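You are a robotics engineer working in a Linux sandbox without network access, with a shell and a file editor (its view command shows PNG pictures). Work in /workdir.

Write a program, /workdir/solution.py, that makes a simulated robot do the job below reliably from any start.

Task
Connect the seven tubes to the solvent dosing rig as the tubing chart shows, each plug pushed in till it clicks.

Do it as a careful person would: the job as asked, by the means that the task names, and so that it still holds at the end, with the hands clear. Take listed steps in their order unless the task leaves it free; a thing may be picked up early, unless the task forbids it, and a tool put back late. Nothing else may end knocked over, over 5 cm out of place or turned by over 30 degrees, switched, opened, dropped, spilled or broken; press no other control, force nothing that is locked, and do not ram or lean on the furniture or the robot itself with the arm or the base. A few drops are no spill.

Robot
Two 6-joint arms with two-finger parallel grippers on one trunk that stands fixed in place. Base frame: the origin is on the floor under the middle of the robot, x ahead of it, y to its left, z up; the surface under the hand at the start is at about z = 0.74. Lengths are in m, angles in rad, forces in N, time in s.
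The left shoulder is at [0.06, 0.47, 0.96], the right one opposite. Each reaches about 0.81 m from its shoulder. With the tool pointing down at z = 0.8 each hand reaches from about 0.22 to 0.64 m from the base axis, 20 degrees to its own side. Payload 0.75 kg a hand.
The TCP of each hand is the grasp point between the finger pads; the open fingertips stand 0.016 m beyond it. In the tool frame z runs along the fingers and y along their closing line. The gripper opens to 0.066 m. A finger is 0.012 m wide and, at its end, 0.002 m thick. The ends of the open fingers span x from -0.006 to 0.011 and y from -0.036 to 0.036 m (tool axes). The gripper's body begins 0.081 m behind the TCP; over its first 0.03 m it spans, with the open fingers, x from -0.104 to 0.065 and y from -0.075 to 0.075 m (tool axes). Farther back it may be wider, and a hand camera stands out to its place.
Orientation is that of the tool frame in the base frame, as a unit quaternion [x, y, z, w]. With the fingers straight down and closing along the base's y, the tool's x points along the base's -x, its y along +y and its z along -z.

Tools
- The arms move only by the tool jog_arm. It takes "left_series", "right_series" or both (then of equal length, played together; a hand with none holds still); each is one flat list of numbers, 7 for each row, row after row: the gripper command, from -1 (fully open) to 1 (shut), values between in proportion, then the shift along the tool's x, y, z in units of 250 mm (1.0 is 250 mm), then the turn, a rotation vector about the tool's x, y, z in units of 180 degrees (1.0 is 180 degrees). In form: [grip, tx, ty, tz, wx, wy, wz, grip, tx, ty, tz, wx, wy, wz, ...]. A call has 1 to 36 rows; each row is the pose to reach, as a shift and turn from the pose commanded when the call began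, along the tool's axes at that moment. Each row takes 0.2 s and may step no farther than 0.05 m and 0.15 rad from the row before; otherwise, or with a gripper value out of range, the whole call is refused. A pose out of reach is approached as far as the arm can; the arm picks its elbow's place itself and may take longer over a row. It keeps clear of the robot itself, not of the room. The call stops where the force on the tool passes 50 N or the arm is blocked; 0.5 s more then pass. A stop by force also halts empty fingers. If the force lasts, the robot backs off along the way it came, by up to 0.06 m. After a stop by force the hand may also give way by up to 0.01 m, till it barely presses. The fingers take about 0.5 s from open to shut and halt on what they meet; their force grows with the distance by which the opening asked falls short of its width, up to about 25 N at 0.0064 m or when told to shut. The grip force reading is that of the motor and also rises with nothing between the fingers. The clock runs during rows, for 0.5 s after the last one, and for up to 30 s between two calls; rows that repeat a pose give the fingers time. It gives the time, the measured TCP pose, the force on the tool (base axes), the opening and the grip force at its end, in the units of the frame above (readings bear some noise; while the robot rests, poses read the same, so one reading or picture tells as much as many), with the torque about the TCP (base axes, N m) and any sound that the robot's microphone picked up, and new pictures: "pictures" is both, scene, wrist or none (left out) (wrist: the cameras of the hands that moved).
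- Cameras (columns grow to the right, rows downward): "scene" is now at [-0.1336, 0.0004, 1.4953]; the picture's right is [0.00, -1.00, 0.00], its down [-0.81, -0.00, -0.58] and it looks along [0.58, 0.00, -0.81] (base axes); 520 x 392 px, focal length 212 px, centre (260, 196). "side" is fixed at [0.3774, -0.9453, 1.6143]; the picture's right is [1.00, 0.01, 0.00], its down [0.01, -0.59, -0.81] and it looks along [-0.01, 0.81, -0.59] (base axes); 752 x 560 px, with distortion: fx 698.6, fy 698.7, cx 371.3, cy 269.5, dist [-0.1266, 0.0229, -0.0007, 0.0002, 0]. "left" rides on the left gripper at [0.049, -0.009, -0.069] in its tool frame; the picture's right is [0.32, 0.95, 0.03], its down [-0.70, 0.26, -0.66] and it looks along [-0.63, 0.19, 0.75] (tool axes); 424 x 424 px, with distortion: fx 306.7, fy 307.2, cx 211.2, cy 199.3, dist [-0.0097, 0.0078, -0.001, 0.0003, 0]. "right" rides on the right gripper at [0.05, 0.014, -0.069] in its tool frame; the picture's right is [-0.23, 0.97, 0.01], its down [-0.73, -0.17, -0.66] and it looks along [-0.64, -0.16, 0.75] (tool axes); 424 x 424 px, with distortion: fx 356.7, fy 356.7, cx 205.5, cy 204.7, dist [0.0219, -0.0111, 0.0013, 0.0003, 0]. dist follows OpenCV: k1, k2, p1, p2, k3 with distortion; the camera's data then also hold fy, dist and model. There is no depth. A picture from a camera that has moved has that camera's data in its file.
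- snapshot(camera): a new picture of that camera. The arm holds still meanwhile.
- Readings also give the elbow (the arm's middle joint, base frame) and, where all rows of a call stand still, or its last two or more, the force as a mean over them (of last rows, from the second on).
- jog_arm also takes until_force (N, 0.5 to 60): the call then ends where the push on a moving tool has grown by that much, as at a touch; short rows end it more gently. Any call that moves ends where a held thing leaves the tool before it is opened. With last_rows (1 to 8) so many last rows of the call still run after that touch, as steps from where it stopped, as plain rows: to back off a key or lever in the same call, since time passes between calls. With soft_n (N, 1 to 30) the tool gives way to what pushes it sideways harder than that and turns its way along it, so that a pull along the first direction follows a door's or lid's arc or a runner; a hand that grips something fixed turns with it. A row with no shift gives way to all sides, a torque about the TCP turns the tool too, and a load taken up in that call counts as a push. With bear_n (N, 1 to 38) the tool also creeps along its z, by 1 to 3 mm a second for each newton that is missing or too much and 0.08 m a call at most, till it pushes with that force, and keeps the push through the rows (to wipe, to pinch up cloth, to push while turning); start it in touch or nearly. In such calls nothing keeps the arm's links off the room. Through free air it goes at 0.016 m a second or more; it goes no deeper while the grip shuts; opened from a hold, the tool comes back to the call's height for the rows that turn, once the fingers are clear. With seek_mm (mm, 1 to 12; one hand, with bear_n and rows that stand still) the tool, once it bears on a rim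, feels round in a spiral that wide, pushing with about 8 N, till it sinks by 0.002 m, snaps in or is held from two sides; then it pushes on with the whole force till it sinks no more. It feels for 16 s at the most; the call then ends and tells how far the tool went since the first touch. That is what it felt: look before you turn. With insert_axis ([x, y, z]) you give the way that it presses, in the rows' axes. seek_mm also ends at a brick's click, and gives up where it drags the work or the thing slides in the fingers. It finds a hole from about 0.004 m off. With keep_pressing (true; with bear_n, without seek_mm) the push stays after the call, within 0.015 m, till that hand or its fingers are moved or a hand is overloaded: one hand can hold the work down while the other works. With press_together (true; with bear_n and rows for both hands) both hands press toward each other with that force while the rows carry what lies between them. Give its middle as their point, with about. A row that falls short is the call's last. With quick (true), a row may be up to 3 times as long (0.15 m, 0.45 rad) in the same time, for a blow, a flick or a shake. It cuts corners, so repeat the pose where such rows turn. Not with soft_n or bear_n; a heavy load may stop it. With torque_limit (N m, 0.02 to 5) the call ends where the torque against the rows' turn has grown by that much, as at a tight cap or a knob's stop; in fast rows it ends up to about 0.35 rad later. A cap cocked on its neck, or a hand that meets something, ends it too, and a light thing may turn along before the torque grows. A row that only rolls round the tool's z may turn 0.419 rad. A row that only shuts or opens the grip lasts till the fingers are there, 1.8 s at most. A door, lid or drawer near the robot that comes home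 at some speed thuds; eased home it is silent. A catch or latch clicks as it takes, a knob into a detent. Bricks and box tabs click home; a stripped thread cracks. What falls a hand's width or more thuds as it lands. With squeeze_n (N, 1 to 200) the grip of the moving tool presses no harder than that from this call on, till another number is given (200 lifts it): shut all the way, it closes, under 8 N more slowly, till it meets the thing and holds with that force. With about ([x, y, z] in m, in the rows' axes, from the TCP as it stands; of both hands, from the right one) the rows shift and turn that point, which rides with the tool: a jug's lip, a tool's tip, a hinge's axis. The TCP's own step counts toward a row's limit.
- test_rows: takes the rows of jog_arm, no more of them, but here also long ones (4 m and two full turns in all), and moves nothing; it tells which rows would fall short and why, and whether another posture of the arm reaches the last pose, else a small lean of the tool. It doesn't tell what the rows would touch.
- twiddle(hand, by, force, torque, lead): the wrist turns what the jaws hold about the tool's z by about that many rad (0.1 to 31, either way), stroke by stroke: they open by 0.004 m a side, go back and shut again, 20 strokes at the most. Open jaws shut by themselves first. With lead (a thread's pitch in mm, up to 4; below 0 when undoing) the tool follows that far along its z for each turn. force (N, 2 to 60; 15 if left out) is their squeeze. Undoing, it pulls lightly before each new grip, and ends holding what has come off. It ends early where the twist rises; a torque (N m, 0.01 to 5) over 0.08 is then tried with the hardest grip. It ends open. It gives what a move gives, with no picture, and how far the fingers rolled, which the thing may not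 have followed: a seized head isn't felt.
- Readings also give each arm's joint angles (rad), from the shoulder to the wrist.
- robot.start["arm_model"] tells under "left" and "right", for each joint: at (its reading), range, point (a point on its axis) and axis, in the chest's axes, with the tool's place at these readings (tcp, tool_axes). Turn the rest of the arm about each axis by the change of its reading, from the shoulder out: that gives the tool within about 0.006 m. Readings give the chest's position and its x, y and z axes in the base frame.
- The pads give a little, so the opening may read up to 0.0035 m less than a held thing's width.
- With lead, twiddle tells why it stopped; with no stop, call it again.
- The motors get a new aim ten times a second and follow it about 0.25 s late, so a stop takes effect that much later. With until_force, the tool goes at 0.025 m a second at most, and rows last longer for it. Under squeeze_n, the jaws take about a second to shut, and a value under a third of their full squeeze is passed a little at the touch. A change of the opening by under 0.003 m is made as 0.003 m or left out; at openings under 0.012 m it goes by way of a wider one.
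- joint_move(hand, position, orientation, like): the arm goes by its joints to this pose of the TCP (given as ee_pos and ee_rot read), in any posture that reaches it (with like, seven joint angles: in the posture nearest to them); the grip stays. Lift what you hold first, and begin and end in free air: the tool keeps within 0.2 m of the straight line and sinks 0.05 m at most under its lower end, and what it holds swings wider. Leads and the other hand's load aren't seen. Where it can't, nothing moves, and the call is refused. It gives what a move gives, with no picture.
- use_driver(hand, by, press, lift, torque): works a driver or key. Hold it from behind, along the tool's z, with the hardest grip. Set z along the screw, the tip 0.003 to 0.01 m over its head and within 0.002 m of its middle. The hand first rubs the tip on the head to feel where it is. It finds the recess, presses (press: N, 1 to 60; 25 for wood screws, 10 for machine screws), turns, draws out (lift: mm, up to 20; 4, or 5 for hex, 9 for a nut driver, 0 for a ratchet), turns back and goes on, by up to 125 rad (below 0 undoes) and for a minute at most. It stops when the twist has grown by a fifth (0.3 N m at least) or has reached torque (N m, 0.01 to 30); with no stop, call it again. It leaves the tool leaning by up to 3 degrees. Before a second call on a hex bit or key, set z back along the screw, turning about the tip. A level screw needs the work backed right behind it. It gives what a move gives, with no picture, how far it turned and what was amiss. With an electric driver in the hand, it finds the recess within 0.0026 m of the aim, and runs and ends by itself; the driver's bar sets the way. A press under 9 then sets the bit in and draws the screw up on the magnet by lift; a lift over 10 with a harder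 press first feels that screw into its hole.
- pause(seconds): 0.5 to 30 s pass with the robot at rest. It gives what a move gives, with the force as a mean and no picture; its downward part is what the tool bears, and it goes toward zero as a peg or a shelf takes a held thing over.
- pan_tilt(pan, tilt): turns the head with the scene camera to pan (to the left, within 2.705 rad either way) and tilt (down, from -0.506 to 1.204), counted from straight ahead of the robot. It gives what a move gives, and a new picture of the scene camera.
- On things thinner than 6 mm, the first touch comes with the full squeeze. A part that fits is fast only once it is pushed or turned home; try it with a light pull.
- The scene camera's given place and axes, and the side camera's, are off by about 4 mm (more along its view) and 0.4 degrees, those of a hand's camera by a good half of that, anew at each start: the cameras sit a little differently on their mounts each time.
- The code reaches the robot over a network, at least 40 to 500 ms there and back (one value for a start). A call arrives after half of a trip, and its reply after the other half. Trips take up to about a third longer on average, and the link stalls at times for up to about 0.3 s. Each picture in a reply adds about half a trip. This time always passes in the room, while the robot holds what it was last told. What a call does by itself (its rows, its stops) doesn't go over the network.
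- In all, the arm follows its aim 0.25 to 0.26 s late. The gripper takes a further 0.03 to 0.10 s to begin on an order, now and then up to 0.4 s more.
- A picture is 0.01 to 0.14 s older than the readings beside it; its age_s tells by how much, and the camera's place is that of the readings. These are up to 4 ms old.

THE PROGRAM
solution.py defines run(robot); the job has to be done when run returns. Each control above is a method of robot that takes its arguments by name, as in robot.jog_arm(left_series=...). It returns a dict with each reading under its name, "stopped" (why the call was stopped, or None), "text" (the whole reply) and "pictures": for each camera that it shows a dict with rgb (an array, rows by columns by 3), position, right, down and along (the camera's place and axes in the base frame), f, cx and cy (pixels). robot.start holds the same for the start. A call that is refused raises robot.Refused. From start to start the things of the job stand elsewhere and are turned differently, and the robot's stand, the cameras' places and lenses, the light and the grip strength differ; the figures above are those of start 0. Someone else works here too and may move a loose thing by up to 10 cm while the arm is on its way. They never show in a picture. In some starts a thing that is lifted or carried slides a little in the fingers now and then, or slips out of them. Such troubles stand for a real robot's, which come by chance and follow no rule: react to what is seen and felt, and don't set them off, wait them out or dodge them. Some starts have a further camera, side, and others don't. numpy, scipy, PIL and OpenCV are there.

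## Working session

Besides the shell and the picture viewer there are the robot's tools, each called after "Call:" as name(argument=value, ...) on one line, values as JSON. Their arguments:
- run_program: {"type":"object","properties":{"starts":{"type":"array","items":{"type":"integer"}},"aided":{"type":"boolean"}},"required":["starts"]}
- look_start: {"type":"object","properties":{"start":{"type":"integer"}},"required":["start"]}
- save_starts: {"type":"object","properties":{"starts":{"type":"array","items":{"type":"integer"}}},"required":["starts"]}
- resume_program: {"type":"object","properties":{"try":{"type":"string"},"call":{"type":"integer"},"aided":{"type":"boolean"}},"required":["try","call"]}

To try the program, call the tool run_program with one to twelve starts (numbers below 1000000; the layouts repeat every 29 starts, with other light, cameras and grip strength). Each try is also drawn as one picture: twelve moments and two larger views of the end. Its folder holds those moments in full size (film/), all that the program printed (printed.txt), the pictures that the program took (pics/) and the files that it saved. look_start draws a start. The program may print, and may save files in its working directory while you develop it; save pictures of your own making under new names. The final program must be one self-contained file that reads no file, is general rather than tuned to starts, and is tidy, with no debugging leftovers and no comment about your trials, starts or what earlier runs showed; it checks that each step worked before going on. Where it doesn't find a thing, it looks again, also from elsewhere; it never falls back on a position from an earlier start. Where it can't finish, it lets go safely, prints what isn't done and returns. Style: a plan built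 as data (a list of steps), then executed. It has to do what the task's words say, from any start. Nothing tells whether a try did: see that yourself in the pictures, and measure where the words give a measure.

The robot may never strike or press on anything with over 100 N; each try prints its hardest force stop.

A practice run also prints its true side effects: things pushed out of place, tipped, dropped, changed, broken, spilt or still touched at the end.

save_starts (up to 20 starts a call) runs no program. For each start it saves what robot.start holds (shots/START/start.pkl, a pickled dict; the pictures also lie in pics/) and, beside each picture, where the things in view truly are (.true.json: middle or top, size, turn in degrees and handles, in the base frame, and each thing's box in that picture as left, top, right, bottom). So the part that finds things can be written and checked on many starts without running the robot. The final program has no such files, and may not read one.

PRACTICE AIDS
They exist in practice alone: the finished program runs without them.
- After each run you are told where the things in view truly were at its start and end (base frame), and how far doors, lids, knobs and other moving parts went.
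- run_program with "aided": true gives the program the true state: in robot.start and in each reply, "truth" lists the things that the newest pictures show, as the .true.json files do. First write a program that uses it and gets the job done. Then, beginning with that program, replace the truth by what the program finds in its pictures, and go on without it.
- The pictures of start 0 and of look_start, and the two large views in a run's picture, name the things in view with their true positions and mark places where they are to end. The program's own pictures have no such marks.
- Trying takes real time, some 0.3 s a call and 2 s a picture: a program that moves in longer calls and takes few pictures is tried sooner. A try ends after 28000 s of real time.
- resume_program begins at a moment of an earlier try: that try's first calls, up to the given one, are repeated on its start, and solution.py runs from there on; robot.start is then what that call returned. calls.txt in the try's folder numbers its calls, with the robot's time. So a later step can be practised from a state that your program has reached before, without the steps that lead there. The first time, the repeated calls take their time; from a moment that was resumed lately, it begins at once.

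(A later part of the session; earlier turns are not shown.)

```bash
cd /workdir; cat src/f_job.py
```

```text
# -------------------------------------------------------------------- the job

PORT_NAMES = ("tank 1", "tank 2", "tank 3", *(f"valve {n}" for n in range(1, 7)), "valve OUT", "pump IN",
              "tank 4", "tank 5", "tank 6")
TUBE_SPAN = 0.36
SEATED_DEPTH = 6.5 * MM
MOST_ROUNDS = 60

# Ways to hold the shut fingers as a rake, facing the rig or leaning sideways:
# yaw, pitch and roll in degrees, and how near to the rig the tips can then get.
RAKES = ([(yaw, pitch, roll, 13 * MM) for pitch, yaw, roll in product((30, 38, 45), (0, 20, -20), (0, 12, -12))]
         + [(side * yaw, pitch, -side * roll, 3 * MM)
            for pitch, roll, yaw, side in product((5, 15, 25, -10), (33, 39, 43), (90, 80), (1, -1))])

# Views of the rig for calibration, as (port, distance, yaw, pitch in degrees).
RIG_VIEWS = {
    "left": [(2, 0.36, 0, 10), (3, 0.28, -0.15, 15), (1, 0.23, 0.5, 15), (0, 0.16, 0, 22), (2, 0.16, 0, 28),
             (5, 0.24, -0.65, 15), (5, 0.16, 0, 30), (9, 0.17, 0, 38), (6, 0.22, 0.6, 15)],
    "right": [(12, 0.36, 0, 10), (11, 0.28, 0.15, 15), (12, 0.23, -0.55, 15), (13, 0.16, 0, 28),
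              (11, 0.16, 0, 30), (10, 0.17, 0, 38), (9, 0.2, 0.3, 30), (11, 0.24, 0.7, 15)]}


@dataclass(frozen=True)
class Connection:
    """One plug of a tube and the port that it belongs in."""
    colour: str
    port: int

    def __str__(self):
        return f"{self.colour} tube to {PORT_NAMES[self.port]}"


@dataclass
class Move:
    """One way to get on with a connection: insert its plug, or first shift it or rake it free."""
    kind: str
    cost: float
    connection: Connection
    plug: Plug
    arm: Arm
    posture: np.ndarray
    goal: np.ndarray = None


def crowding(rig, view, colour, place, yaw, along=(-0.012, 0.012), across=0.017):
    """How much of other tubes lies where the fingers would take a plug: about 1 for each."""
    a, b = np.meshgrid(np.arange(*along, MM), np.arange(-across, across, MM))
    points = np.r_[place[:2], rig.table + 3 * MM] + a[..., None] * heading(yaw) + b[..., None] * heading(yaw + np.pi / 2)
    return sum(view.sample(layer, points).mean() for other, layer in shares(view).items() if other != colour) * across / (2 * MM)


class Job:
    def __init__(self, robot):
        self.robot = robot
        self.space = Workspace(robot)
        self.hands = Handling(self.space)
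        self.overview = None
        self.calibration = None
        self.connections = []
        self.failures = Counter()
        self.busy = None

    @property
    def rig(self):
        return self.space.rig

    @property
    def port_colours(self):
        return [connection.colour for connection in self.connections]

    def open_connections(self):
        return [c for c in self.connections if c.port not in self.space.seated]

    def use(self, arm):
        """One arm works at a time; the other waits at the side."""
        if self.busy not in (None, arm):
            self.space.go(self.busy, self.space.rest_posture(self.busy), OPEN)
        self.busy = arm
        return arm

    # -- getting ready

    def stand_clear(self):
        for arm in self.space.arms:
            arm.swing_to(self.space.rest_posture(arm))

    def find_rig(self):
        for pan, tilt in ((0.1, 0.85), (0.4, 0.7), (-0.3, 0.7), (0.0, 1.0)):
            self.overview = Picture(self.robot.pan_tilt(pan=pan, tilt=tilt)["pictures"]["scene"])
            rig, tanks = spot_rig(self.overview)
            note('rig', rig.state, tanks)
            if tanks > 2.2:
                self.space.rig = rig
                self.calibration = Calibration(self.space)
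                return
        raise Setback("the rig wasn't found")

    def calibrate(self, arm):
        self.use(arm)
        marks = [self.calibration.add(arm, self.space.look(arm, self.rig.port(port) + 0.02 * UP, distance,
                                                           self.rig.yaw + yaw, pitch * DEG))
                 for port, distance, yaw, pitch in RIG_VIEWS[arm.name]]
        self.calibration.add_fingers(arm)
        note('cal', marks, len(self.calibration.tips), self.rig.state, np.round(arm.error[:6] / DEG, 1), round(self.calibration.miss, 2), rig=self.rig.state, err=[a.error for a in self.space.arms], fingers=[a.fingers for a in self.space.arms])
        if sum(marks) < 15 or self.calibration.miss > 2:
            raise Setback(f"the {arm.name} camera didn't make out the ports")

    def study_chart(self):
        middle = spot_chart(self.overview, self.rig)
        views = ((0.5, 0.0), (0.53, -0.07), (0.53, 0.07), (0.42, 0.0), (0.53, -0.16), (0.53, 0.16))
        for arm, (distance, y) in product(self.space.arms, views):
            view = self.space.look(self.use(arm), chart_points(self.rig, 0.2, middle + y), distance,
                                   self.rig.yaw - 0.3 * arm.side, 55 * DEG, sight=(0.026, 0, 0.017))
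            colours = read_chart(view, self.rig, middle + y)
            note('chart', round(middle, 2), colours and ''.join(c[-1] if c == BLACK else c[0] for c in colours))
            if colours:
                self.connections = [Connection(colour, port) for port, colour in enumerate(colours)]
                return
        raise Setback("the chart couldn't be read")

    # -- choosing what to do next

    def survey(self, attempt):
        """The loose plugs as seen along the rig; later attempts look from elsewhere."""
        arm = self.use(self.busy if attempt % 2 == 0 else self.space.other(self.busy))
        x, y, distance, yaw = ((-0.15, 0.17, 0.45, 1.5), (-0.1, 0.15, 0.4, 0.3), (-0.25, 0.25, 0.42, 1.0))[(attempt + 1) // 2 % 3]
        view = self.space.look(arm, self.rig.at((x, y * arm.side, -0.04)), distance, self.rig.yaw - yaw * arm.side,
                               -5 * DEG, sight=(0.004, 0, 0.017))
        wanted = Counter(c.colour for c in self.open_connections())
        found = find_plugs(view, self.rig, wanted, self.port_colours)
        plugs = [plug for colour, count in wanted.items() for plug in [p for p in found if p.colour == colour][:count]]
        note('survey', attempt, len(plugs), 'of', sum(wanted.values()))
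        return plugs

    def direct_moves(self, connection, plug):
        for arm, pitch in product(self.space.arms, np.array([30, 25, 35, 40, 45]) * DEG):
            port_roll = self.hands.port_roll(arm, connection.port, pitch)
            for roll in np.array([0, 8, -8, 15, -15]) * DEG if port_roll is not None else ():
                posture = self.hands.pick_posture(arm, plug.place, plug.yaw, pitch, roll)
                if posture is not None:
                    cost = (abs(pitch - 30 * DEG) + abs(port_roll) + 3 * abs(roll)) + 0.1 * (arm is not self.busy)
                    yield Move("insert", cost, connection, plug, arm, posture)
                    break

    def free_spots(self, connection, plug):
        """Places and headings near a plug where it would lie free and handy, the best first."""
        ends = [self.rig.port(c.port) for c in self.connections if c.colour == plug.colour and c.port in self.space.seated]
        spots = []
        for x, y, yaw in product(np.arange(-0.23, -0.09, 0.03), np.arange(-0.15, 0.151, 0.03), (-0.8, 0, 0.8)):
            place, yaw = self.rig.at((x, PORT_Y[connection.port] + y, PLUG_HEIGHT - PORT_OVER_TABLE)), self.rig.yaw + yaw
            way = np.linalg.norm(place - plug.place)
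            if way > 0.03 and all(np.linalg.norm(place - end) < TUBE_SPAN for end in ends):
                crowd = crowding(self.rig, plug.view, plug.colour, place, yaw, (-0.03, 0.03), 0.03)
                spots.append((crowd + 3 * way + 0.2 * abs(wrap(yaw - plug.yaw)), place, yaw))
        return sorted(spots, key=lambda spot: spot[0])

    def shift_move(self, connection, plug):
        grips = sorted(product((0, np.pi), np.array([15, 0, 30, 42]) * DEG, np.array([0, 10, -10, 20, -20]) * DEG),
                       key=lambda grip: 3 * abs(grip[2]) + abs(grip[1] - 15 * DEG) + 0.1 * grip[0])
        picks = [(arm, flip, pitch, self.hands.pick_posture(arm, plug.place, plug.yaw + flip, pitch, roll))
                 for (flip, pitch, roll), arm in product(grips, self.space.arms)]
        picks = [pick for pick in picks if pick[3] is not None][:12]
        for _, place, yaw in self.free_spots(connection, plug)[:40] if picks else ():
            if any(move.cost < 0.8 for move in self.direct_moves(connection, Plug(plug.colour, place, yaw, 1, plug.view))):
                for arm, flip, pitch, posture in picks:
                    goal = self.hands.pick_posture(arm, place, yaw + flip, pitch, 0)
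                    if goal is not None and abs(goal[5] - posture[5]) < 3.3:
                        return Move("shift", 1.5, connection, plug, arm, posture, goal)
        return None

    def rake_move(self, connection, plug):
        """Draw a plug away from the rig by the bit of tube behind it."""
        rig = self.rig
        points = rig.at(FIELD + 2 * MM * UP)
        behind = np.linalg.norm(points - plug.place, axis=-1)
        tube = (plug.view.sample(shares(plug.view)[plug.colour], points) > 0.5) & (behind > 0.03) & (behind < 0.13)
        tube &= (points - plug.place) @ heading(plug.yaw) < -0.6 * behind
        cost = np.abs(behind - 0.045) + 8 * np.maximum(FIELD[..., 0] + 0.022, 0)
        for point, (yaw, pitch, roll, nearest), arm in product(points[tube][np.argsort(cost[tube])][::16], RAKES,
                                                              (self.busy, self.space.other(self.busy))):
            gap = -rig.local(point)[0]
            axes = tool_axes(rig.yaw + yaw * DEG, pitch * DEG, roll * DEG)
            place = point + min(0.011, gap - nearest) * rig.inward - axes @ FINGERTIPS.mean(0)
            by = -np.clip(0.095 - gap, 0.05, 0.08) * rig.inward
            posture = self.hands.on_table(arm, place, axes, SHUT, room=0) if gap > 1.4 * nearest else None
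            if posture is not None and self.hands.on_table(arm, place + by, axes, SHUT) is not None:
                return Move("rake", -1.0, connection, plug, arm, posture, by)
        return None

    def best_move(self, plugs):
        """The easiest move; plugs close to the rig come first, before tubes are laid over them."""
        moves, awkward = [], []
        for plug in plugs:
            connections = sorted((c for c in self.open_connections() if c.colour == plug.colour),
                                 key=lambda c: np.linalg.norm(self.rig.port(c.port) - plug.place))
            mate = next((p for p in plugs if p.colour == plug.colour and p is not plug), None)
            if mate and len(connections) == 2:
                connections = sorted(connections, key=lambda c: c.port * (plug.place - mate.place) @ self.rig.left)
            connection = connections[0]
            crowd = crowding(self.rig, plug.view, plug.colour, plug.place, plug.yaw)
            extra = (1.5 * min(crowd, 1.5) - 2 * self.rig.local(plug.place)[0] + 1.2 * self.failures[connection]
                     + 0.3 * (len(connections) == 2 and connection.port not in TANK_PORTS))
            move = min(self.direct_moves(connection, plug), key=lambda m: m.cost, default=None)
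            if move and self.failures[connection] % 3 != 2:
                move.cost += extra
                moves.append(move)
            else:
                awkward.append((extra, connection, plug, move))
        for extra, connection, plug, move in sorted(awkward, key=lambda item: item[0]):
            cornered = self.rig.local(plug.place)[0] > -0.075 and not move
            if cornered and self.failures[connection] < 2:
                move = self.rake_move(connection, plug)
            elif not moves or min(m.cost for m in moves) > 1.5 + extra:
                move = self.shift_move(connection, plug) or move or self.rake_move(connection, plug)
            if move:
                move.cost += extra
                moves.append(move)
        return min(moves, key=lambda m: m.cost, default=None)

    # -- doing it

    def look_closely(self, move):
        """The same move, worked out anew from a close look at its plug."""
        arm, plug = self.use(move.arm), move.plug
        across = arm.chain.pose(move.posture)[1][:, 1]
        yaw = self.rig.yaw if move.kind == "rake" else np.arctan2(-across[0], across[1])
        view = self.space.look(arm, plug.place, 0.19, yaw, 5 * DEG, sight=(0.016, 0, 0.017))
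        seen = [p for p in find_plugs(view, self.rig, [plug.colour], self.port_colours, near=plug.place) if np.linalg.norm(p.place - plug.place) < 0.04]
        if not seen:
            raise Setback("the plug isn't where it was seen")
        plug = seen[0]
        note('close', plug.colour, np.round((plug.place - move.plug.place) * 1e3, 1), round(wrap(plug.yaw - move.plug.yaw) / DEG), 'match', round(plug.match, 2), 'crowd', round(crowding(self.rig, view, plug.colour, plug.place, plug.yaw), 2), place=plug.place, yaw=plug.yaw)
        if move.kind == "insert":
            moves = [m for m in self.direct_moves(move.connection, plug) if m.arm is arm]
            move = min(moves, key=lambda m: m.cost, default=None) or self.shift_move(move.connection, plug) or self.rake_move(move.connection, plug)
        else:
            move = (self.shift_move if move.kind == "shift" else self.rake_move)(move.connection, plug)
        if move is None:
            raise Setback("the plug can't be taken as it lies")
        return move

    def make(self, move):
        arm = self.use(move.arm)
        if move.kind == "rake":
            self.hands.rake(arm, move.posture, move.goal)
            return
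        hold = self.hands.pick(arm, move.plug, move.posture)
        if move.kind == "shift":
            self.hands.lay_down(arm, move.goal)
        else:
            self.hands.insert(arm, hold, move.connection.port)
            self.space.seated.add(move.connection.port)

    def recover(self):
        """Lay down whatever the working hand holds and lift it clear."""
        arm = self.busy
        if arm.opening == SHUT and arm.gap > 2 * MM:
            out = max(0.0, self.rig.local(arm.place)[0] + 0.11)
            self.hands.shift(arm, -out * self.rig.inward)
            self.hands.shift(arm, (self.rig.table + 6 * MM + tip_drop(arm.axes, LOOSE_OPENING) - arm.place[2]) * UP)
        if arm.opening != OPEN:
            self.hands.let_go(arm, 0.07 * UP)

    def arm_at(self, port):
        return min(self.space.arms, key=lambda arm: np.linalg.norm(arm.chain.shoulder - self.rig.port(port)))

    def depth_in(self, connection):
        """How deep its plug is seen to sit, or None; a doubt is checked from other sides."""
        arm, depths = self.use(self.arm_at(connection.port)), []
        for yaw in (0.0, -0.45, 0.45):
            view = self.space.look(arm, self.rig.port(connection.port) - 0.015 * self.rig.inward, 0.18,
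                                   self.rig.yaw + yaw * arm.side, 10 * DEG)
            depth = seat_depth(view, self.rig, connection.colour, connection.port)
            note('depth', connection, depth and round(depth * 1e3, 1))
            depths += [] if depth is None else [depth]
            if (depth or 0) > SEATED_DEPTH or (depth is None and connection.port not in self.space.seated):
                break
        return max(depths, default=None)

    def inspect(self, connections):
        """Look at these ports; a plug that hangs loose in one is put in anew."""
        for connection in connections:
            depth = self.depth_in(connection)
            if depth is not None and depth > SEATED_DEPTH and connection.port in self.space.seated:
                continue
            self.space.seated.discard(connection.port)
            if depth is not None:
                hold = self.hands.take_at_port(self.busy, connection.colour, connection.port, depth)
                self.hands.insert(self.busy, hold, connection.port)
                self.space.seated.add(connection.port)

    def connect_all(self):
        searches = 0
        for _ in range(MOST_ROUNDS):
            move = None
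            try:
                searches += 1
                if not self.open_connections():
                    self.inspect(self.connections if self.busy.side > 0 else self.connections[::-1])
                elif searches == 4:
                    self.inspect(self.open_connections())
                if not self.open_connections() or searches > 8:
                    break
                move = self.best_move(self.survey(searches - 1))
                if move:
                    searches = 0
                    note('MOVE', move.kind, move.connection, move.arm.name, round(move.cost, 2), np.round(self.rig.local(move.plug.place)[:2] * 1e3), round(wrap(move.plug.yaw - self.rig.yaw) / DEG))
                    self.failures[move.connection] += 1
                    self.make(self.look_closely(move))
            except Setback as trouble:
                note('SETBACK', move and move.connection, trouble)
                self.recover()

    def clear_hands(self):
        self.use(None)


def run(robot):
    job = Job(robot)
    left, right = job.space.arms
    plan = [("stand clear", job.stand_clear, ()),
            ("find the rig", job.find_rig, ()),
            ("calibrate the right arm", job.calibrate, (right,)),
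            ("calibrate the left arm", job.calibrate, (left,)),
            ("read the chart", job.study_chart, ()),
            ("connect the tubes", job.connect_all, ()),
            ("clear the hands", job.clear_hands, ())]
    for name, step, arguments in plan:
        step(*arguments)
    print("Not done:", [str(c) for c in job.open_connections()])
```

```bash
cd /workdir; cat src/a_head.py src/b_rig.py
```

```text
"""Connect the seven tubes to the solvent dosing rig as its tubing chart shows.

The rig's labels and ports serve to calibrate both arms, the chart gives the
plan, and every plug is then found, picked, eased into its port and pushed till
it clicks.  Lengths are in m, angles in rad, forces in N, places in the base frame.
"""
from collections import Counter
from dataclasses import dataclass
from itertools import product

import cv2
import numpy as np
from scipy import ndimage
from scipy.optimize import least_squares
from scipy.signal import find_peaks
from scipy.spatial.transform import Rotation

MM = 1e-3
DEG = np.pi / 180
UP = np.array([0.0, 0.0, 1.0])
TABLE_GUESS = 0.74

HUES = {"red": (-18, 12), "orange": (14, 38), "yellow": (41, 72),
        "green": (90, 165), "blue": (195, 240), "purple": (250, 300)}
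BLACK = "black"
COLOURS = (*HUES, BLACK)


# ------------------------------------------------------------------ geometry

def rot_y(a):
    c, s = np.cos(a), np.sin(a)
    return np.array([[c, 0, s], [0, 1, 0], [-s, 0, c]])


def rot_z(a):
    c, s = np.cos(a), np.sin(a)
    return np.array([[c, -s, 0], [s, c, 0], [0, 0, 1]])


def turn(vector):
    return cv2.Rodrigues(np.asarray(vector, float))[0]


def turn_vector(matrix):
    return Rotation.from_matrix(matrix).as_rotvec()


def unit(v):
    return v / np.linalg.norm(v)


def wrap(a):
    return (a + np.pi) % (2 * np.pi) - np.pi


def heading(yaw):
    return np.array([np.cos(yaw), np.sin(yaw), 0.0])


def tool_axes(yaw, pitch, roll=0.0):
    """Fingers down, swung forward along yaw by pitch, then rolled about that heading."""
    return turn(roll * heading(yaw)) @ rot_z(yaw) @ rot_y(np.pi - pitch)


class Chain:
    """Closed-form kinematics of one arm, with the mirrored joints' signs folded in."""

    JOINTS = [0, 1, 3, 4, 5, 6]

    def __init__(self, model, chest):
        point = np.array(model["point"])
        side = np.sign(model["axis"][0][2])
        upper = point[3] - point[1]
        self.sign = np.array([side, 1, 1, side, 1, side])
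        self.range = np.array(model["range"])[self.JOINTS]
        self.shoulder = point[1] + np.round(chest, 3)
        self.upper = np.linalg.norm(upper)
        self.fore = np.linalg.norm(point[5] - point[3])
        self.tool = np.linalg.norm(model["tcp"] - point[5])
        self.crook = np.arctan2(upper @ heading(side * model["at"][0]), upper[2]) - model["at"][1]

    def from_reading(self, angles):
        return np.array(angles)[self.JOINTS] * self.sign

    def to_reading(self, q):
        return np.insert(q * self.sign, 2, 0.0).tolist()

    def elbow_and_wrist(self, q):
        out, a, b = heading(q[0]), q[1] + self.crook, q[1] + q[2]
        elbow = self.shoulder + self.upper * (out * np.sin(a) + UP * np.cos(a))
        return elbow, elbow + self.fore * (out * np.sin(b) + UP * np.cos(b))

    def pose(self, q):
        axes = rot_z(q[0]) @ rot_y(q[1] + q[2]) @ rot_z(q[3]) @ rot_y(q[4]) @ rot_z(q[5])
        return self.elbow_and_wrist(q)[1] + self.tool * axes[:, 2], axes

    def joints(self, place, axes):
        """Elbow-up, wrist-down joint angles for a tool pose, or None if it is too far."""
        w = place - self.tool * axes[:, 2] - self.shoulder
        cosine = (w @ w - self.upper ** 2 - self.fore ** 2) / (2 * self.upper * self.fore)
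        if abs(cosine) > 1:
            return None
        bend, swing = np.arccos(cosine), np.arctan2(w[1], w[0])
        lean = (np.arctan2(np.hypot(w[0], w[1]), w[2])
                - np.arctan2(self.fore * np.sin(bend), self.upper + self.fore * cosine))
        m = (rot_z(swing) @ rot_y(lean + bend)).T @ axes
        return np.array([swing, lean - self.crook, bend + self.crook, np.arctan2(m[1, 2], m[0, 2]),
                         np.arccos(np.clip(m[2, 2], -1, 1)), np.arctan2(m[2, 1], -m[2, 0])])

    def levers(self, q):
        """Motion of the TCP for a unit turn of each joint (6 x 3)."""
        place, axes = self.pose(q)
        elbow, wrist = self.elbow_and_wrist(q)
        fore = rot_z(q[0]) @ rot_y(q[1] + q[2])
        pivots = [self.shoulder, self.shoulder, elbow, wrist, wrist, wrist]
        about = [UP, fore[:, 1], fore[:, 1], fore[:, 2], (fore @ rot_z(q[3]))[:, 1], axes[:, 2]]
        return np.cross(about, place - np.array(pivots))

    def ease(self, q):
        """How far a posture is from joint limits, a straight elbow and a straight wrist."""
        if q is None:
            return -1.0
        return min((q - self.range[:, 0]).min(), (self.range[:, 1] - q).min(),
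                   q[2] - self.crook - 0.25, q[4] - 0.12)


# ------------------------------------------------------------------- pictures

def ramp(x, low, high):
    return np.clip((x - low) / (high - low), 0, 1)


def hue_share(hue, colour):
    low, high = HUES[colour]
    away = np.abs((hue - (low + high) / 2 + 180) % 360 - 180) - (high - low) / 2
    return ramp(away, 2.5, -0.5)


class Picture:
    """A white-balanced picture with its camera's lens and pose."""

    def __init__(self, data):
        self.place = np.array(data["position"], float)
        self.axes = np.column_stack([data["right"], data["down"], data["along"]])
        self.focal = np.array([data["f"], data.get("fy", data["f"])])
        self.centre = np.array([data["cx"], data["cy"]])
        self.dist = data.get("dist", np.zeros(5))
        rgb = np.asarray(data["rgb"], np.float32)
        pixels = cv2.blur(rgb, (3, 3))[::3, ::3].reshape(-1, 3)
        lit = pixels[(pixels.max(1) < 245) & (pixels.min(1) > 70)]
        cast = np.median(lit / lit.mean(1, keepdims=True), axis=0) if len(lit) > 50 else 1.0
        balanced = np.minimum(rgb / cast, 255 / np.max(cast)) / 255
        self.rgb = cv2.GaussianBlur(balanced.astype(np.float32), (0, 0), 0.5)
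        self.grey = self.rgb.mean(-1)
        self.hue, self.saturation, self.value = cv2.split(cv2.cvtColor(self.rgb, cv2.COLOR_RGB2HSV))
        self.chroma = self.saturation * self.value

    def project(self, points, pose=None):
        """Pixels of points; those far outside the view are put far outside the picture."""
        place, axes = pose or (self.place, self.axes)
        local = (np.asarray(points) - place) @ axes
        depth = np.maximum(local[..., 2], 1e-4)
        x, y = np.clip(local[..., 0] / depth, -1.6, 1.6), np.clip(local[..., 1] / depth, -1.6, 1.6)
        k1, k2, p1, p2, k3 = self.dist
        r2 = np.minimum(x * x + y * y, 1.5)
        radial = 1 + r2 * (k1 + r2 * (k2 + r2 * k3))
        bent = np.stack([x * radial + 2 * p1 * x * y + p2 * (r2 + 2 * x * x),
                         y * radial + p1 * (r2 + 2 * y * y) + 2 * p2 * x * y], -1)
        return bent * self.focal + self.centre

    def sample(self, layer, points, outside=0.0):
        """Values of an image layer at a two-dimensional array of points."""
        return cv2.remap(layer, self.project(points).astype(np.float32), None, cv2.INTER_LINEAR,
                         borderMode=cv2.BORDER_CONSTANT, borderValue=outside)


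# ------------------------------------------------------------------------ rig

PORT_Y = np.array([303, 245, 187, 131, 101, 71, 41, 11, -19, -49, -116.5, -187.5, -245.5, -303.5]) * MM
TANK_PORTS = (0, 1, 2, 11, 12, 13)
VALVE_PORTS = (3, 4, 5, 6, 7, 8)
OUT_PORT, PUMP_PORT = 9, 10
HOLE_RADIUS = 3.15 * MM
LABEL_HEIGHT, LABEL_SIZE = 57.7 * MM, (46.8 * MM, 23.5 * MM)
PORT_OVER_TABLE = 44 * MM
RIG_MARKS = np.array([(0, y, 0) for y in PORT_Y] + [(0, PORT_Y[i], LABEL_HEIGHT) for i in TANK_PORTS])


class Rig:
    """Pose and size of the rig.  Its own axes run into its face, to the left and up."""

    def __init__(self, state):
        self.state = np.array(state, float)
        self.origin, self.yaw, self.scale = self.state[:3], self.state[3], self.state[4]
        self.axes = rot_z(self.yaw)
        self.inward, self.left = self.axes[:, 0], self.axes[:, 1]
        self.table = self.origin[2] - PORT_OVER_TABLE * self.scale

    def at(self, local):
        return self.origin + self.scale * np.asarray(local) @ self.axes.T

    def local(self, points):
        return (np.asarray(points) - self.origin) @ self.axes / self.scale

    def port(self, index):
        return self.at(RIG_MARKS[index])


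def tank_pattern():
    """Points on the tanks, weighted up where they are coloured and down where they are plain."""
    spots = [(0, y, z, 1) for y in (-17, 0, 17) for z in (51, 64)] + [(35, 0, 92, 2)]
    spots += [(0, y, z, -0.5) for y in (-17, 0, 17) for z in (30, 10, -15)]
    spots += [(0, y, 58, -0.5) for y in (-29, 29)] + [(8, y, 78, -0.5) for y in (-20, 20)]
    spots = np.array(spots, float)
    points = np.concatenate([spots[:, :3] * MM + (0, PORT_Y[i], 0) for i in TANK_PORTS])
    return points, np.tile(spots[:, 3], len(TANK_PORTS)) / 8


def colourfulness(picture):
    return ramp(picture.chroma / (picture.value + 0.1), 0.1, 0.35)


def spot_rig(picture):
    """Rough pose of the rig in a picture from the head, and about how many tanks matched."""
    points, weights = tank_pattern()
    layer = colourfulness(picture)
    state = np.array([0.55, 0.0, TABLE_GUESS + PORT_OVER_TABLE, 0.0, 1.0])
    for (reach_x, reach_y), step, yaws, scales in (((0.2, 0.35), 0.01, np.arange(-0.44, 0.45, 0.04), [1.0]),
                                                   ((0.021, 0.021), 0.003, np.arange(-0.05, 0.051, 0.01),
                                                    np.arange(0.92, 1.09, 0.02))):
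        shifts = np.array(list(product(np.arange(-reach_x, reach_x, step), np.arange(-reach_y, reach_y, step), [0])))
        found = []
        for yaw, scale in product(state[3] + yaws, scales):
            scores = picture.sample(layer, Rig([*state[:3], yaw, scale]).at(points) + shifts[:, None]) @ weights
            found.append((scores.max(), *(state[:3] + shifts[scores.argmax()]), yaw, scale))
        score, *state = max(found)
        state = np.array(state)
    return Rig(state), score


def lock_on(picture, rig):
    """Turn a hand picture's camera till the tanks lie where the rig's pose puts them."""
    points, weights = tank_pattern()
    layer = colourfulness(picture)
    for reach, step in ((9 * DEG, 1 * DEG), (1.5 * DEG, 0.25 * DEG)):
        turns = Rotation.from_rotvec(list(product(np.arange(-reach, reach + step / 2, step), repeat=3))).as_matrix()
        scores = picture.sample(layer, picture.place + (rig.at(points) - picture.place) @ turns) @ weights
        picture.axes = turns[scores.argmax()] @ picture.axes
    return scores.max()


def square_grid(reach, step):
    ticks = np.arange(-round(reach / step), round(reach / step) + 1) * step
    return np.meshgrid(ticks, ticks, indexing="ij")


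def best_match(patch, template):
    """Index of the patch cell under the template's middle where it fits best, and how well."""
    fit = cv2.matchTemplate(patch, cv2.GaussianBlur(template.astype(np.float32), (0, 0), 2.5), cv2.TM_CCOEFF_NORMED)
    corner = np.unravel_index(fit.argmax(), fit.shape)
    inside = all(0 < c < n - 1 for c, n in zip(corner, fit.shape))
    return tuple(c + n // 2 for c, n in zip(corner, template.shape)), fit.max() * inside


def find_mark(picture, rig, index, slack):
    """Pixel of a port's hole or a tank's label, or None."""
    ray = rig.at(RIG_MARKS[index]) - picture.place
    if unit(ray) @ rig.inward < 0.4 or unit(ray) @ picture.axes[:, 2] < 0.75 or np.linalg.norm(ray) > 0.45:
        return None
    if index < len(PORT_Y):
        step, reach, layer = 0.2 * MM, 6.4 * MM, picture.grey
        template = np.hypot(*square_grid(reach, step)) > HOLE_RADIUS
    else:
        step, reach, layer = 0.4 * MM, 28 * MM, picture.chroma
        y, z = square_grid(reach, step)
        template = ((abs(y) < LABEL_SIZE[0] / 2) & (abs(z) < LABEL_SIZE[1] / 2))[:, 30:-30]
    y, z = square_grid(reach + slack, step)
    points = rig.at(RIG_MARKS[index] + np.stack([0 * y, y, z], -1))
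    cell, fit = best_match(picture.sample(layer, points), template)
    return picture.project(points[cell]) if fit > (0.85 if index < len(PORT_Y) else 0.93) else None


def box_distance(points, boxes):
    """Least distance from points to boxes (x0, x1, y0, y1, top) that stand on the ground."""
    p = points[:, None]
    gaps = np.stack([np.maximum(boxes[:, 0] - p[..., 0], p[..., 0] - boxes[:, 1]),
                     np.maximum(boxes[:, 2] - p[..., 1], p[..., 1] - boxes[:, 3]), p[..., 2] - boxes[:, 4]])
    return (np.linalg.norm(np.maximum(gaps, 0), axis=0) + np.minimum(gaps.max(0), 0)).min()


RIG_BOXES = np.array([(0, 70, 159, 332, 79), (0, 70, -332, -80, 79), (0, 70, -80, 159, 35),
                      (14, 70, 159, 332, 97), (12, 70, -332, -80, 97), (22, 70, -80, 159, 66),
                      (0, 80, -352, 352, -39), (110, 600, -260, 260, 120), (170, 600, -260, 260, 330)]) * MM
SEATED_BOX = np.array([-36, 0, -7, 7, 7]) * MM
ROBOT_STAND = np.array([(-0.5, 0.175, -0.63, 0.63, 0.832)])
```

```bash
cd /workdir; cat src/c_arm.py
```

```text
# ----------------------------------------------------------------------- arms

OPEN, SHUT = 66 * MM, 0.0
FINGERTIPS = np.array([(8, -33.5, 17), (8, 33.5, 17)]) * MM
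SAG = np.array([0, 17, 10, 0, -1, 0]) * 1e-3
PLAY = np.array([3.5, 12, 10, 4, 4, 5]) * 1e-3
RUN_UP = np.array([12, 36, 36, 14, 14, 18]) * 1e-3
STIFFNESS = np.array([90.0, 265, 227, 60, 100, 36])
ERROR_SPREAD = np.r_[np.array([1, 1, 1, 3, 3, 3, 0.25, 0.25, 0.25]) * DEG, [2 * MM] * 3]
ROW_SHIFT, ROW_TURN, MOST_ROWS = 0.04, 0.125, 36


class Setback(Exception):
    """A step did not work this time."""


def hand_outline(opening):
    """Corner points of the fingers, the gripper's body and its camera, in the tool frame."""
    fingers = [(x, side * (opening / 2 / MM + y), z)
               for z, xs, thick in ((17, (-3, 8), 2), (0, (-10, 13), 10), (-25, (-21, 20), 18), (-50, (-32, 27), 28))
               for x in xs for y in (0, thick) for side in (-1, 1)]
    rail = product((-40, 20), range(-75, 76, 25), (-74, -100))
    camera = product((65,), (-30, 30), (-70, -95))
    bracket = product((-110, -85, -60), (-25, 25), (-88, -135))
    wrist = product((-45, 45), (-45, 45), (-160, -240))
    return np.array([*fingers, *rail, *camera, *bracket, *wrist]) * MM


class Arm:
    """One arm: its readings, its calibration and the pose last commanded."""

    def __init__(self, robot, name):
        self.robot, self.name = robot, name
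        self.chain = Chain(robot.start["arm_model"][name], robot.start["chest position"])
        self.side = np.sign(self.chain.shoulder[1])
        self.error = np.zeros(12)  # joint offsets, then the camera's turn and shift on its mount
        self.sounds = []
        self.fingers = None
        self.opening = OPEN
        self.take(robot.start)
        self.aim = self.q.copy()
        place, axes = self.chain.pose(self.q)
        self.eye = (robot.start["pictures"][name]["position"] - place) @ axes

    def take(self, reply):
        q = self.chain.from_reading(reply[self.name + "_joint angles"])
        miss = reply[self.name + "_ee_pos"] - self.chain.pose(q)[0]
        levers = self.chain.levers(q)
        self.q = q + levers @ np.linalg.solve(levers.T @ levers + 1e-4 * np.eye(3), miss)
        self.gap = reply[self.name + "_finger_gap"]
        self.sounds.append(str(reply.get("heard") or ""))
        self.reply = reply

    def heard(self, *words):
        return any(word in sound for word in words for sound in self.sounds)

    @property
    def posture(self):
        """The true joint angles."""
        return self.q + self.error[:6]

    @property
    def place(self):
        return self.chain.pose(self.posture)[0]

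    @property
    def axes(self):
        return self.chain.pose(self.posture)[1]

    @property
    def intended(self):
        """The posture that the last command stands for."""
        return self.aim + SAG + self.error[:6]

    def aim_for(self, posture):
        return posture - self.error[:6] - SAG

    def balls(self, posture):
        """Middles of balls, 0.05 m in radius, that cover the forearm and the hand."""
        place, axes = self.chain.pose(posture)
        hand = np.array([(0, 0, -20), (0, 45, -80), (0, -45, -80), (-75, 0, -110), (30, 0, -90), (0, 0, -140)]) * MM
        return np.r_[np.linspace(*self.chain.elbow_and_wrist(posture), 6), place + hand @ axes.T]

    def camera_pose(self, view, error):
        place, axes = self.chain.pose(view.q + error[:6])
        return place + axes @ (view.mount[0] + error[9:]), axes @ turn(error[6:9]) @ view.mount[1]

    def view(self):
        """The hand camera's picture at this pose, with the camera where it truly is."""
        pictures = self.reply.get("pictures") or {}
        if self.name not in pictures:
            pictures = self.robot.snapshot(camera=self.name)["pictures"]
        view = Picture(pictures[self.name])
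        place, axes = self.chain.pose(self.q)
        view.q, view.mount = self.q, ((view.place - place) @ axes, axes.T @ view.axes)
        view.place, view.axes = self.camera_pose(view, self.error)
        view.fingers = self.fingers
        return view

    def swing_to(self, posture):
        """Go by the joints through free air; this also pins down the commanded pose."""
        aim = self.aim_for(posture)
        place, axes = self.chain.pose(aim)
        self.take(self.robot.joint_move(hand=self.name, position=place.tolist(), like=self.chain.to_reading(aim),
                                        orientation=Rotation.from_matrix(axes).as_quat().tolist()))
        self.aim = self.q.copy() if self.reply["stopped"] else aim

    def play(self, aims, opening=None, picture=False):
        """Run the motors through a list of aims, a row each."""
        if opening is not None:
            self.opening = opening
        aims = self.in_short_steps(aims)
        for first in range(0, len(aims), MOST_ROWS):
            part = aims[first:first + MOST_ROWS]
            origin, frame = self.chain.pose(self.aim)
            rows = [(2 * self.opening / -OPEN + 1, *((place - origin) @ frame / 0.25), *(turn_vector(frame.T @ axes) / np.pi))
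                    for place, axes in map(self.chain.pose, part)]
            call = {self.name + "_series": np.ravel(rows).tolist()}
            if picture and first + MOST_ROWS >= len(aims):
                call["pictures"] = "wrist"
            self.take(self.robot.jog_arm(**call))
            self.aim = part[-1]
            if self.reply["stopped"]:
                self.aim = self.q.copy()
                raise Setback(f"the {self.name} arm was stopped: {self.reply['stopped']}")

    def in_short_steps(self, aims):
        steps, last = [], self.aim
        for aim in aims:
            steps += self.between(last, aim, 1.15)
            last = aim
        return steps

    def between(self, start, end, stride=1.0):
        """Postures on the joints' straight way to end, close enough to be rows."""
        count = 1
        while True:
            way = np.linspace(start, end, count + 1)
            poses = [self.chain.pose(q) for q in way]
            widest = max(max(np.linalg.norm(b[0] - a[0]) / ROW_SHIFT, np.linalg.norm(turn_vector(a[1].T @ b[1])) / ROW_TURN)
                         for a, b in zip(poses, poses[1:])) / stride
            if widest <= 1:
                return list(way[1:])
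            count = max(count + 1, int(count * widest))

    def straight(self, start, end, shift=ROW_SHIFT):
        """Postures on the TCP's straight way between two postures, or None if the arm can't follow it."""
        (p0, r0), (p1, r1) = self.chain.pose(start), self.chain.pose(end)
        twist = turn_vector(r0.T @ r1)
        count = int(max(np.linalg.norm(p1 - p0) / shift, np.linalg.norm(twist) / ROW_TURN)) + 1
        way = [self.chain.joints(p0 + (p1 - p0) * t, r0 @ turn(twist * t)) for t in np.arange(1, count + 1) / count]
        if min(map(self.chain.ease, way)) < -0.05 or np.abs(np.diff([start, *way], axis=0)).max() > 0.35:
            return None
        return way


class Workspace:
    """Both arms and the rig: finds poses and ways that keep clear of everything fixed."""

    def __init__(self, robot):
        self.robot = robot
        self.arms = [Arm(robot, "left"), Arm(robot, "right")]
        self.rig = None
        self.seated = set()

    def other(self, arm):
        return self.arms[arm is self.arms[0]]

    def clearance(self, place, axes, opening):
        """Room between the hand and the rig, its plugs, the chart and the robot's stand."""
        points = place + hand_outline(opening) @ axes.T
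        boxes = np.array([*RIG_BOXES, *(SEATED_BOX + PORT_Y[i] * np.array([0, 0, 1, 1, 0]) for i in self.seated)])
        return min(box_distance(self.rig.local(points), boxes), box_distance(points, ROBOT_STAND) - 0.015)

    def apart(self, arm, posture):
        mine, theirs = arm.balls(posture), self.other(arm).balls(self.other(arm).posture)
        return np.linalg.norm(mine[:, None] - theirs, axis=-1).min() > 0.135

    def reach(self, arm, place, axes, opening, room):
        """The posture for a tool pose if it is an easy one with that much room, else None."""
        posture = arm.chain.joints(place, axes)
        if posture is None or min(arm.chain.ease(posture), arm.chain.ease(arm.aim_for(posture))) < 0.05:
            return None
        return posture if self.clearance(place, axes, opening) >= room else None

    def way(self, arm, goal):
        """Postures that lead to goal, no lower and no nearer to anything than need be."""
        start = arm.intended
        ends = [arm.chain.pose(q) for q in (start, goal)]
        room = min(0.02, *(self.clearance(*pose, arm.opening) - 2 * MM for pose in ends))
        floor = min(self.rig.table + 0.075, *(pose[0][2] - 5 * MM for pose in ends))

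        def clear(posture):
            place, axes = arm.chain.pose(posture)
            return place[2] > floor and self.clearance(place, axes, arm.opening) > room and self.apart(arm, posture)

        def leg(a, b):
            return next((way for way in (arm.straight(a, b), arm.between(a, b)) if way and all(map(clear, way))), None)

        direct = leg(start, goal)
        if direct:
            return direct
        for (back, rise), share in product(((0.04, 0.02), (0, 0.06), (0.09, 0.04), (0.04, 0.12), (0.1, 0.2)), (0.5, 0, 1)):
            place, axes = arm.chain.pose(start + share * (goal - start))
            via = self.reach(arm, place - back * self.rig.inward + rise * UP, axes, arm.opening, room)
            first = via is not None and leg(start, via)
            second = first and leg(via, goal)
            if second:
                return first + second
        raise Setback(f"no clear way for the {arm.name} arm")

    def go(self, arm, goal, opening=None, picture=False):
        way = self.way(arm, goal)
        arm.play([arm.aim_for(q) for q in way + way[-1:] * picture], opening, picture)

    def draw_up(self, arm, goal, senses, opening=None, picture=False):
        """Go to goal with every joint turning in the given sense at the end; gives the joints' lag."""
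        run_up = goal - senses * (RUN_UP - PLAY)
        aims = [arm.aim_for(q) for q in self.way(arm, run_up)]
        arm.play(aims + list(np.linspace(aims[-1], arm.aim_for(goal + senses * PLAY), 3)), opening, picture)
        return arm.posture - arm.aim

    def viewpoint(self, arm, target, distance, yaw, pitch, sight=(0, 0, 0.005)):
        """A posture near the one asked for, from which the camera sees target past the tool point sight."""
        changes = sorted(product((0, 1, -1, 2, -2, 3, -3), (0, 1, -1, 2), (0, 1, -1, 2, -2), (0, 1, 2)),
                         key=lambda change: np.square(change).sum())
        for d_yaw, d_pitch, roll, d_distance in changes:
            axes = tool_axes(yaw + 0.25 * d_yaw, pitch + 8 * DEG * d_pitch, 14 * DEG * roll)
            place = target - axes @ (arm.eye + (distance + 0.025 * d_distance) * unit(sight - arm.eye))
            posture = self.reach(arm, place, axes, OPEN, 0.025) if place[2] > self.rig.table + 0.06 else None
            if posture is not None and self.apart(arm, posture):
                return posture
        raise Setback(f"the {arm.name} camera can't get a view")

    def look(self, arm, *args, **kwargs):
        self.go(arm, self.viewpoint(arm, *args, **kwargs), OPEN, picture=True)
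        return arm.view()

    def rest_posture(self, arm):
        return arm.chain.joints(arm.chain.shoulder + (0.27, 0.03 * arm.side, 0.07), tool_axes(-arm.side * 0.9, 10 * DEG))


# ---------------------------------------------------------------- calibration

class Calibration:
    """Fits the rig's pose and both arms' errors to the rig's marks and the fingertips as seen."""

    def __init__(self, space):
        self.space = space
        self.rough = space.rig.state
        self.views = {arm: [] for arm in space.arms}
        self.marks = []
        self.tips = []

    def add(self, arm, view):
        """Take in a view of the rig; gives the number of marks found in it."""
        self.views[arm].append(view)
        fresh = not any(seen[0] is arm for seen in self.marks)
        if fresh and lock_on(view, self.space.rig) < 1.0:
            return 0
        found = {i: find_mark(view, self.space.rig, i, (9 if i < len(PORT_Y) else 14) * MM) for i in range(len(RIG_MARKS))}
        found = {i: pixel for i, pixel in found.items() if pixel is not None}
        if len(found) < (3 if fresh else 1):
            return 0
        self.marks.append((arm, view, list(found), np.array(list(found.values()))))
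        self.solve()
        return len(found)

    def add_fingers(self, arm):
        """The open fingers are what stays dark in all views; their tips tie the camera to the hand."""
        views = self.views[arm]
        bright = np.sort([view.value / np.percentile(view.value, 80) for view in views], axis=0)[-2].astype(np.float32)
        arm.fingers = cv2.dilate(cv2.morphologyEx(np.uint8(bright < 0.5), cv2.MORPH_OPEN, np.ones((5, 5))),
                                 np.ones((9, 9))) > 0
        x, y = square_grid(3 * MM, 0.1 * MM)
        corner = (y < 0) | (x > -0.22 * y)
        x, y = square_grid(11 * MM, 0.1 * MM)
        for tip in FINGERTIPS:
            pixels = views[0].project(tip + np.stack([x, np.sign(tip[1]) * y, 0 * x], -1), views[0].mount)
            cell, fit = best_match(cv2.remap(bright, pixels.astype(np.float32), None, cv2.INTER_LINEAR), corner)
            if fit > 0.85:
                self.tips.append((arm, views[0], tip, pixels[cell]))
        self.solve()

    def solve(self):
        arms = self.space.arms

        def misses(x):
            rig, errors = Rig(x[:5]), dict(zip(arms, x[5:].reshape(2, 12)))
            parts = [view.project(rig.at(RIG_MARKS[indices]), arm.camera_pose(view, errors[arm])) - pixels
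                     for arm, view, indices, pixels in self.marks]
            parts += [view.project(tip, (view.mount[0] + errors[arm][9:], turn(errors[arm][6:9]) @ view.mount[1])) - pixel
                      for arm, view, tip, pixel in self.tips]
            return np.concatenate([part.ravel() / 0.5 for part in parts] + [(x - prior) / spread])

        prior = np.r_[self.rough, np.zeros(24)]
        spread = np.r_[0.015, 0.015, 0.01, 0.03, 0.04, ERROR_SPREAD, ERROR_SPREAD]
        fit = least_squares(misses, np.r_[self.space.rig.state, arms[0].error, arms[1].error],
                            x_scale=spread, loss="soft_l1", f_scale=1.5, max_nfev=15, ftol=1e-3)
        self.space.rig = Rig(fit.x[:5])
        arms[0].error, arms[1].error = fit.x[5:].reshape(2, 12)
        self.miss = np.median(np.abs(fit.fun[:-len(prior)]))
```

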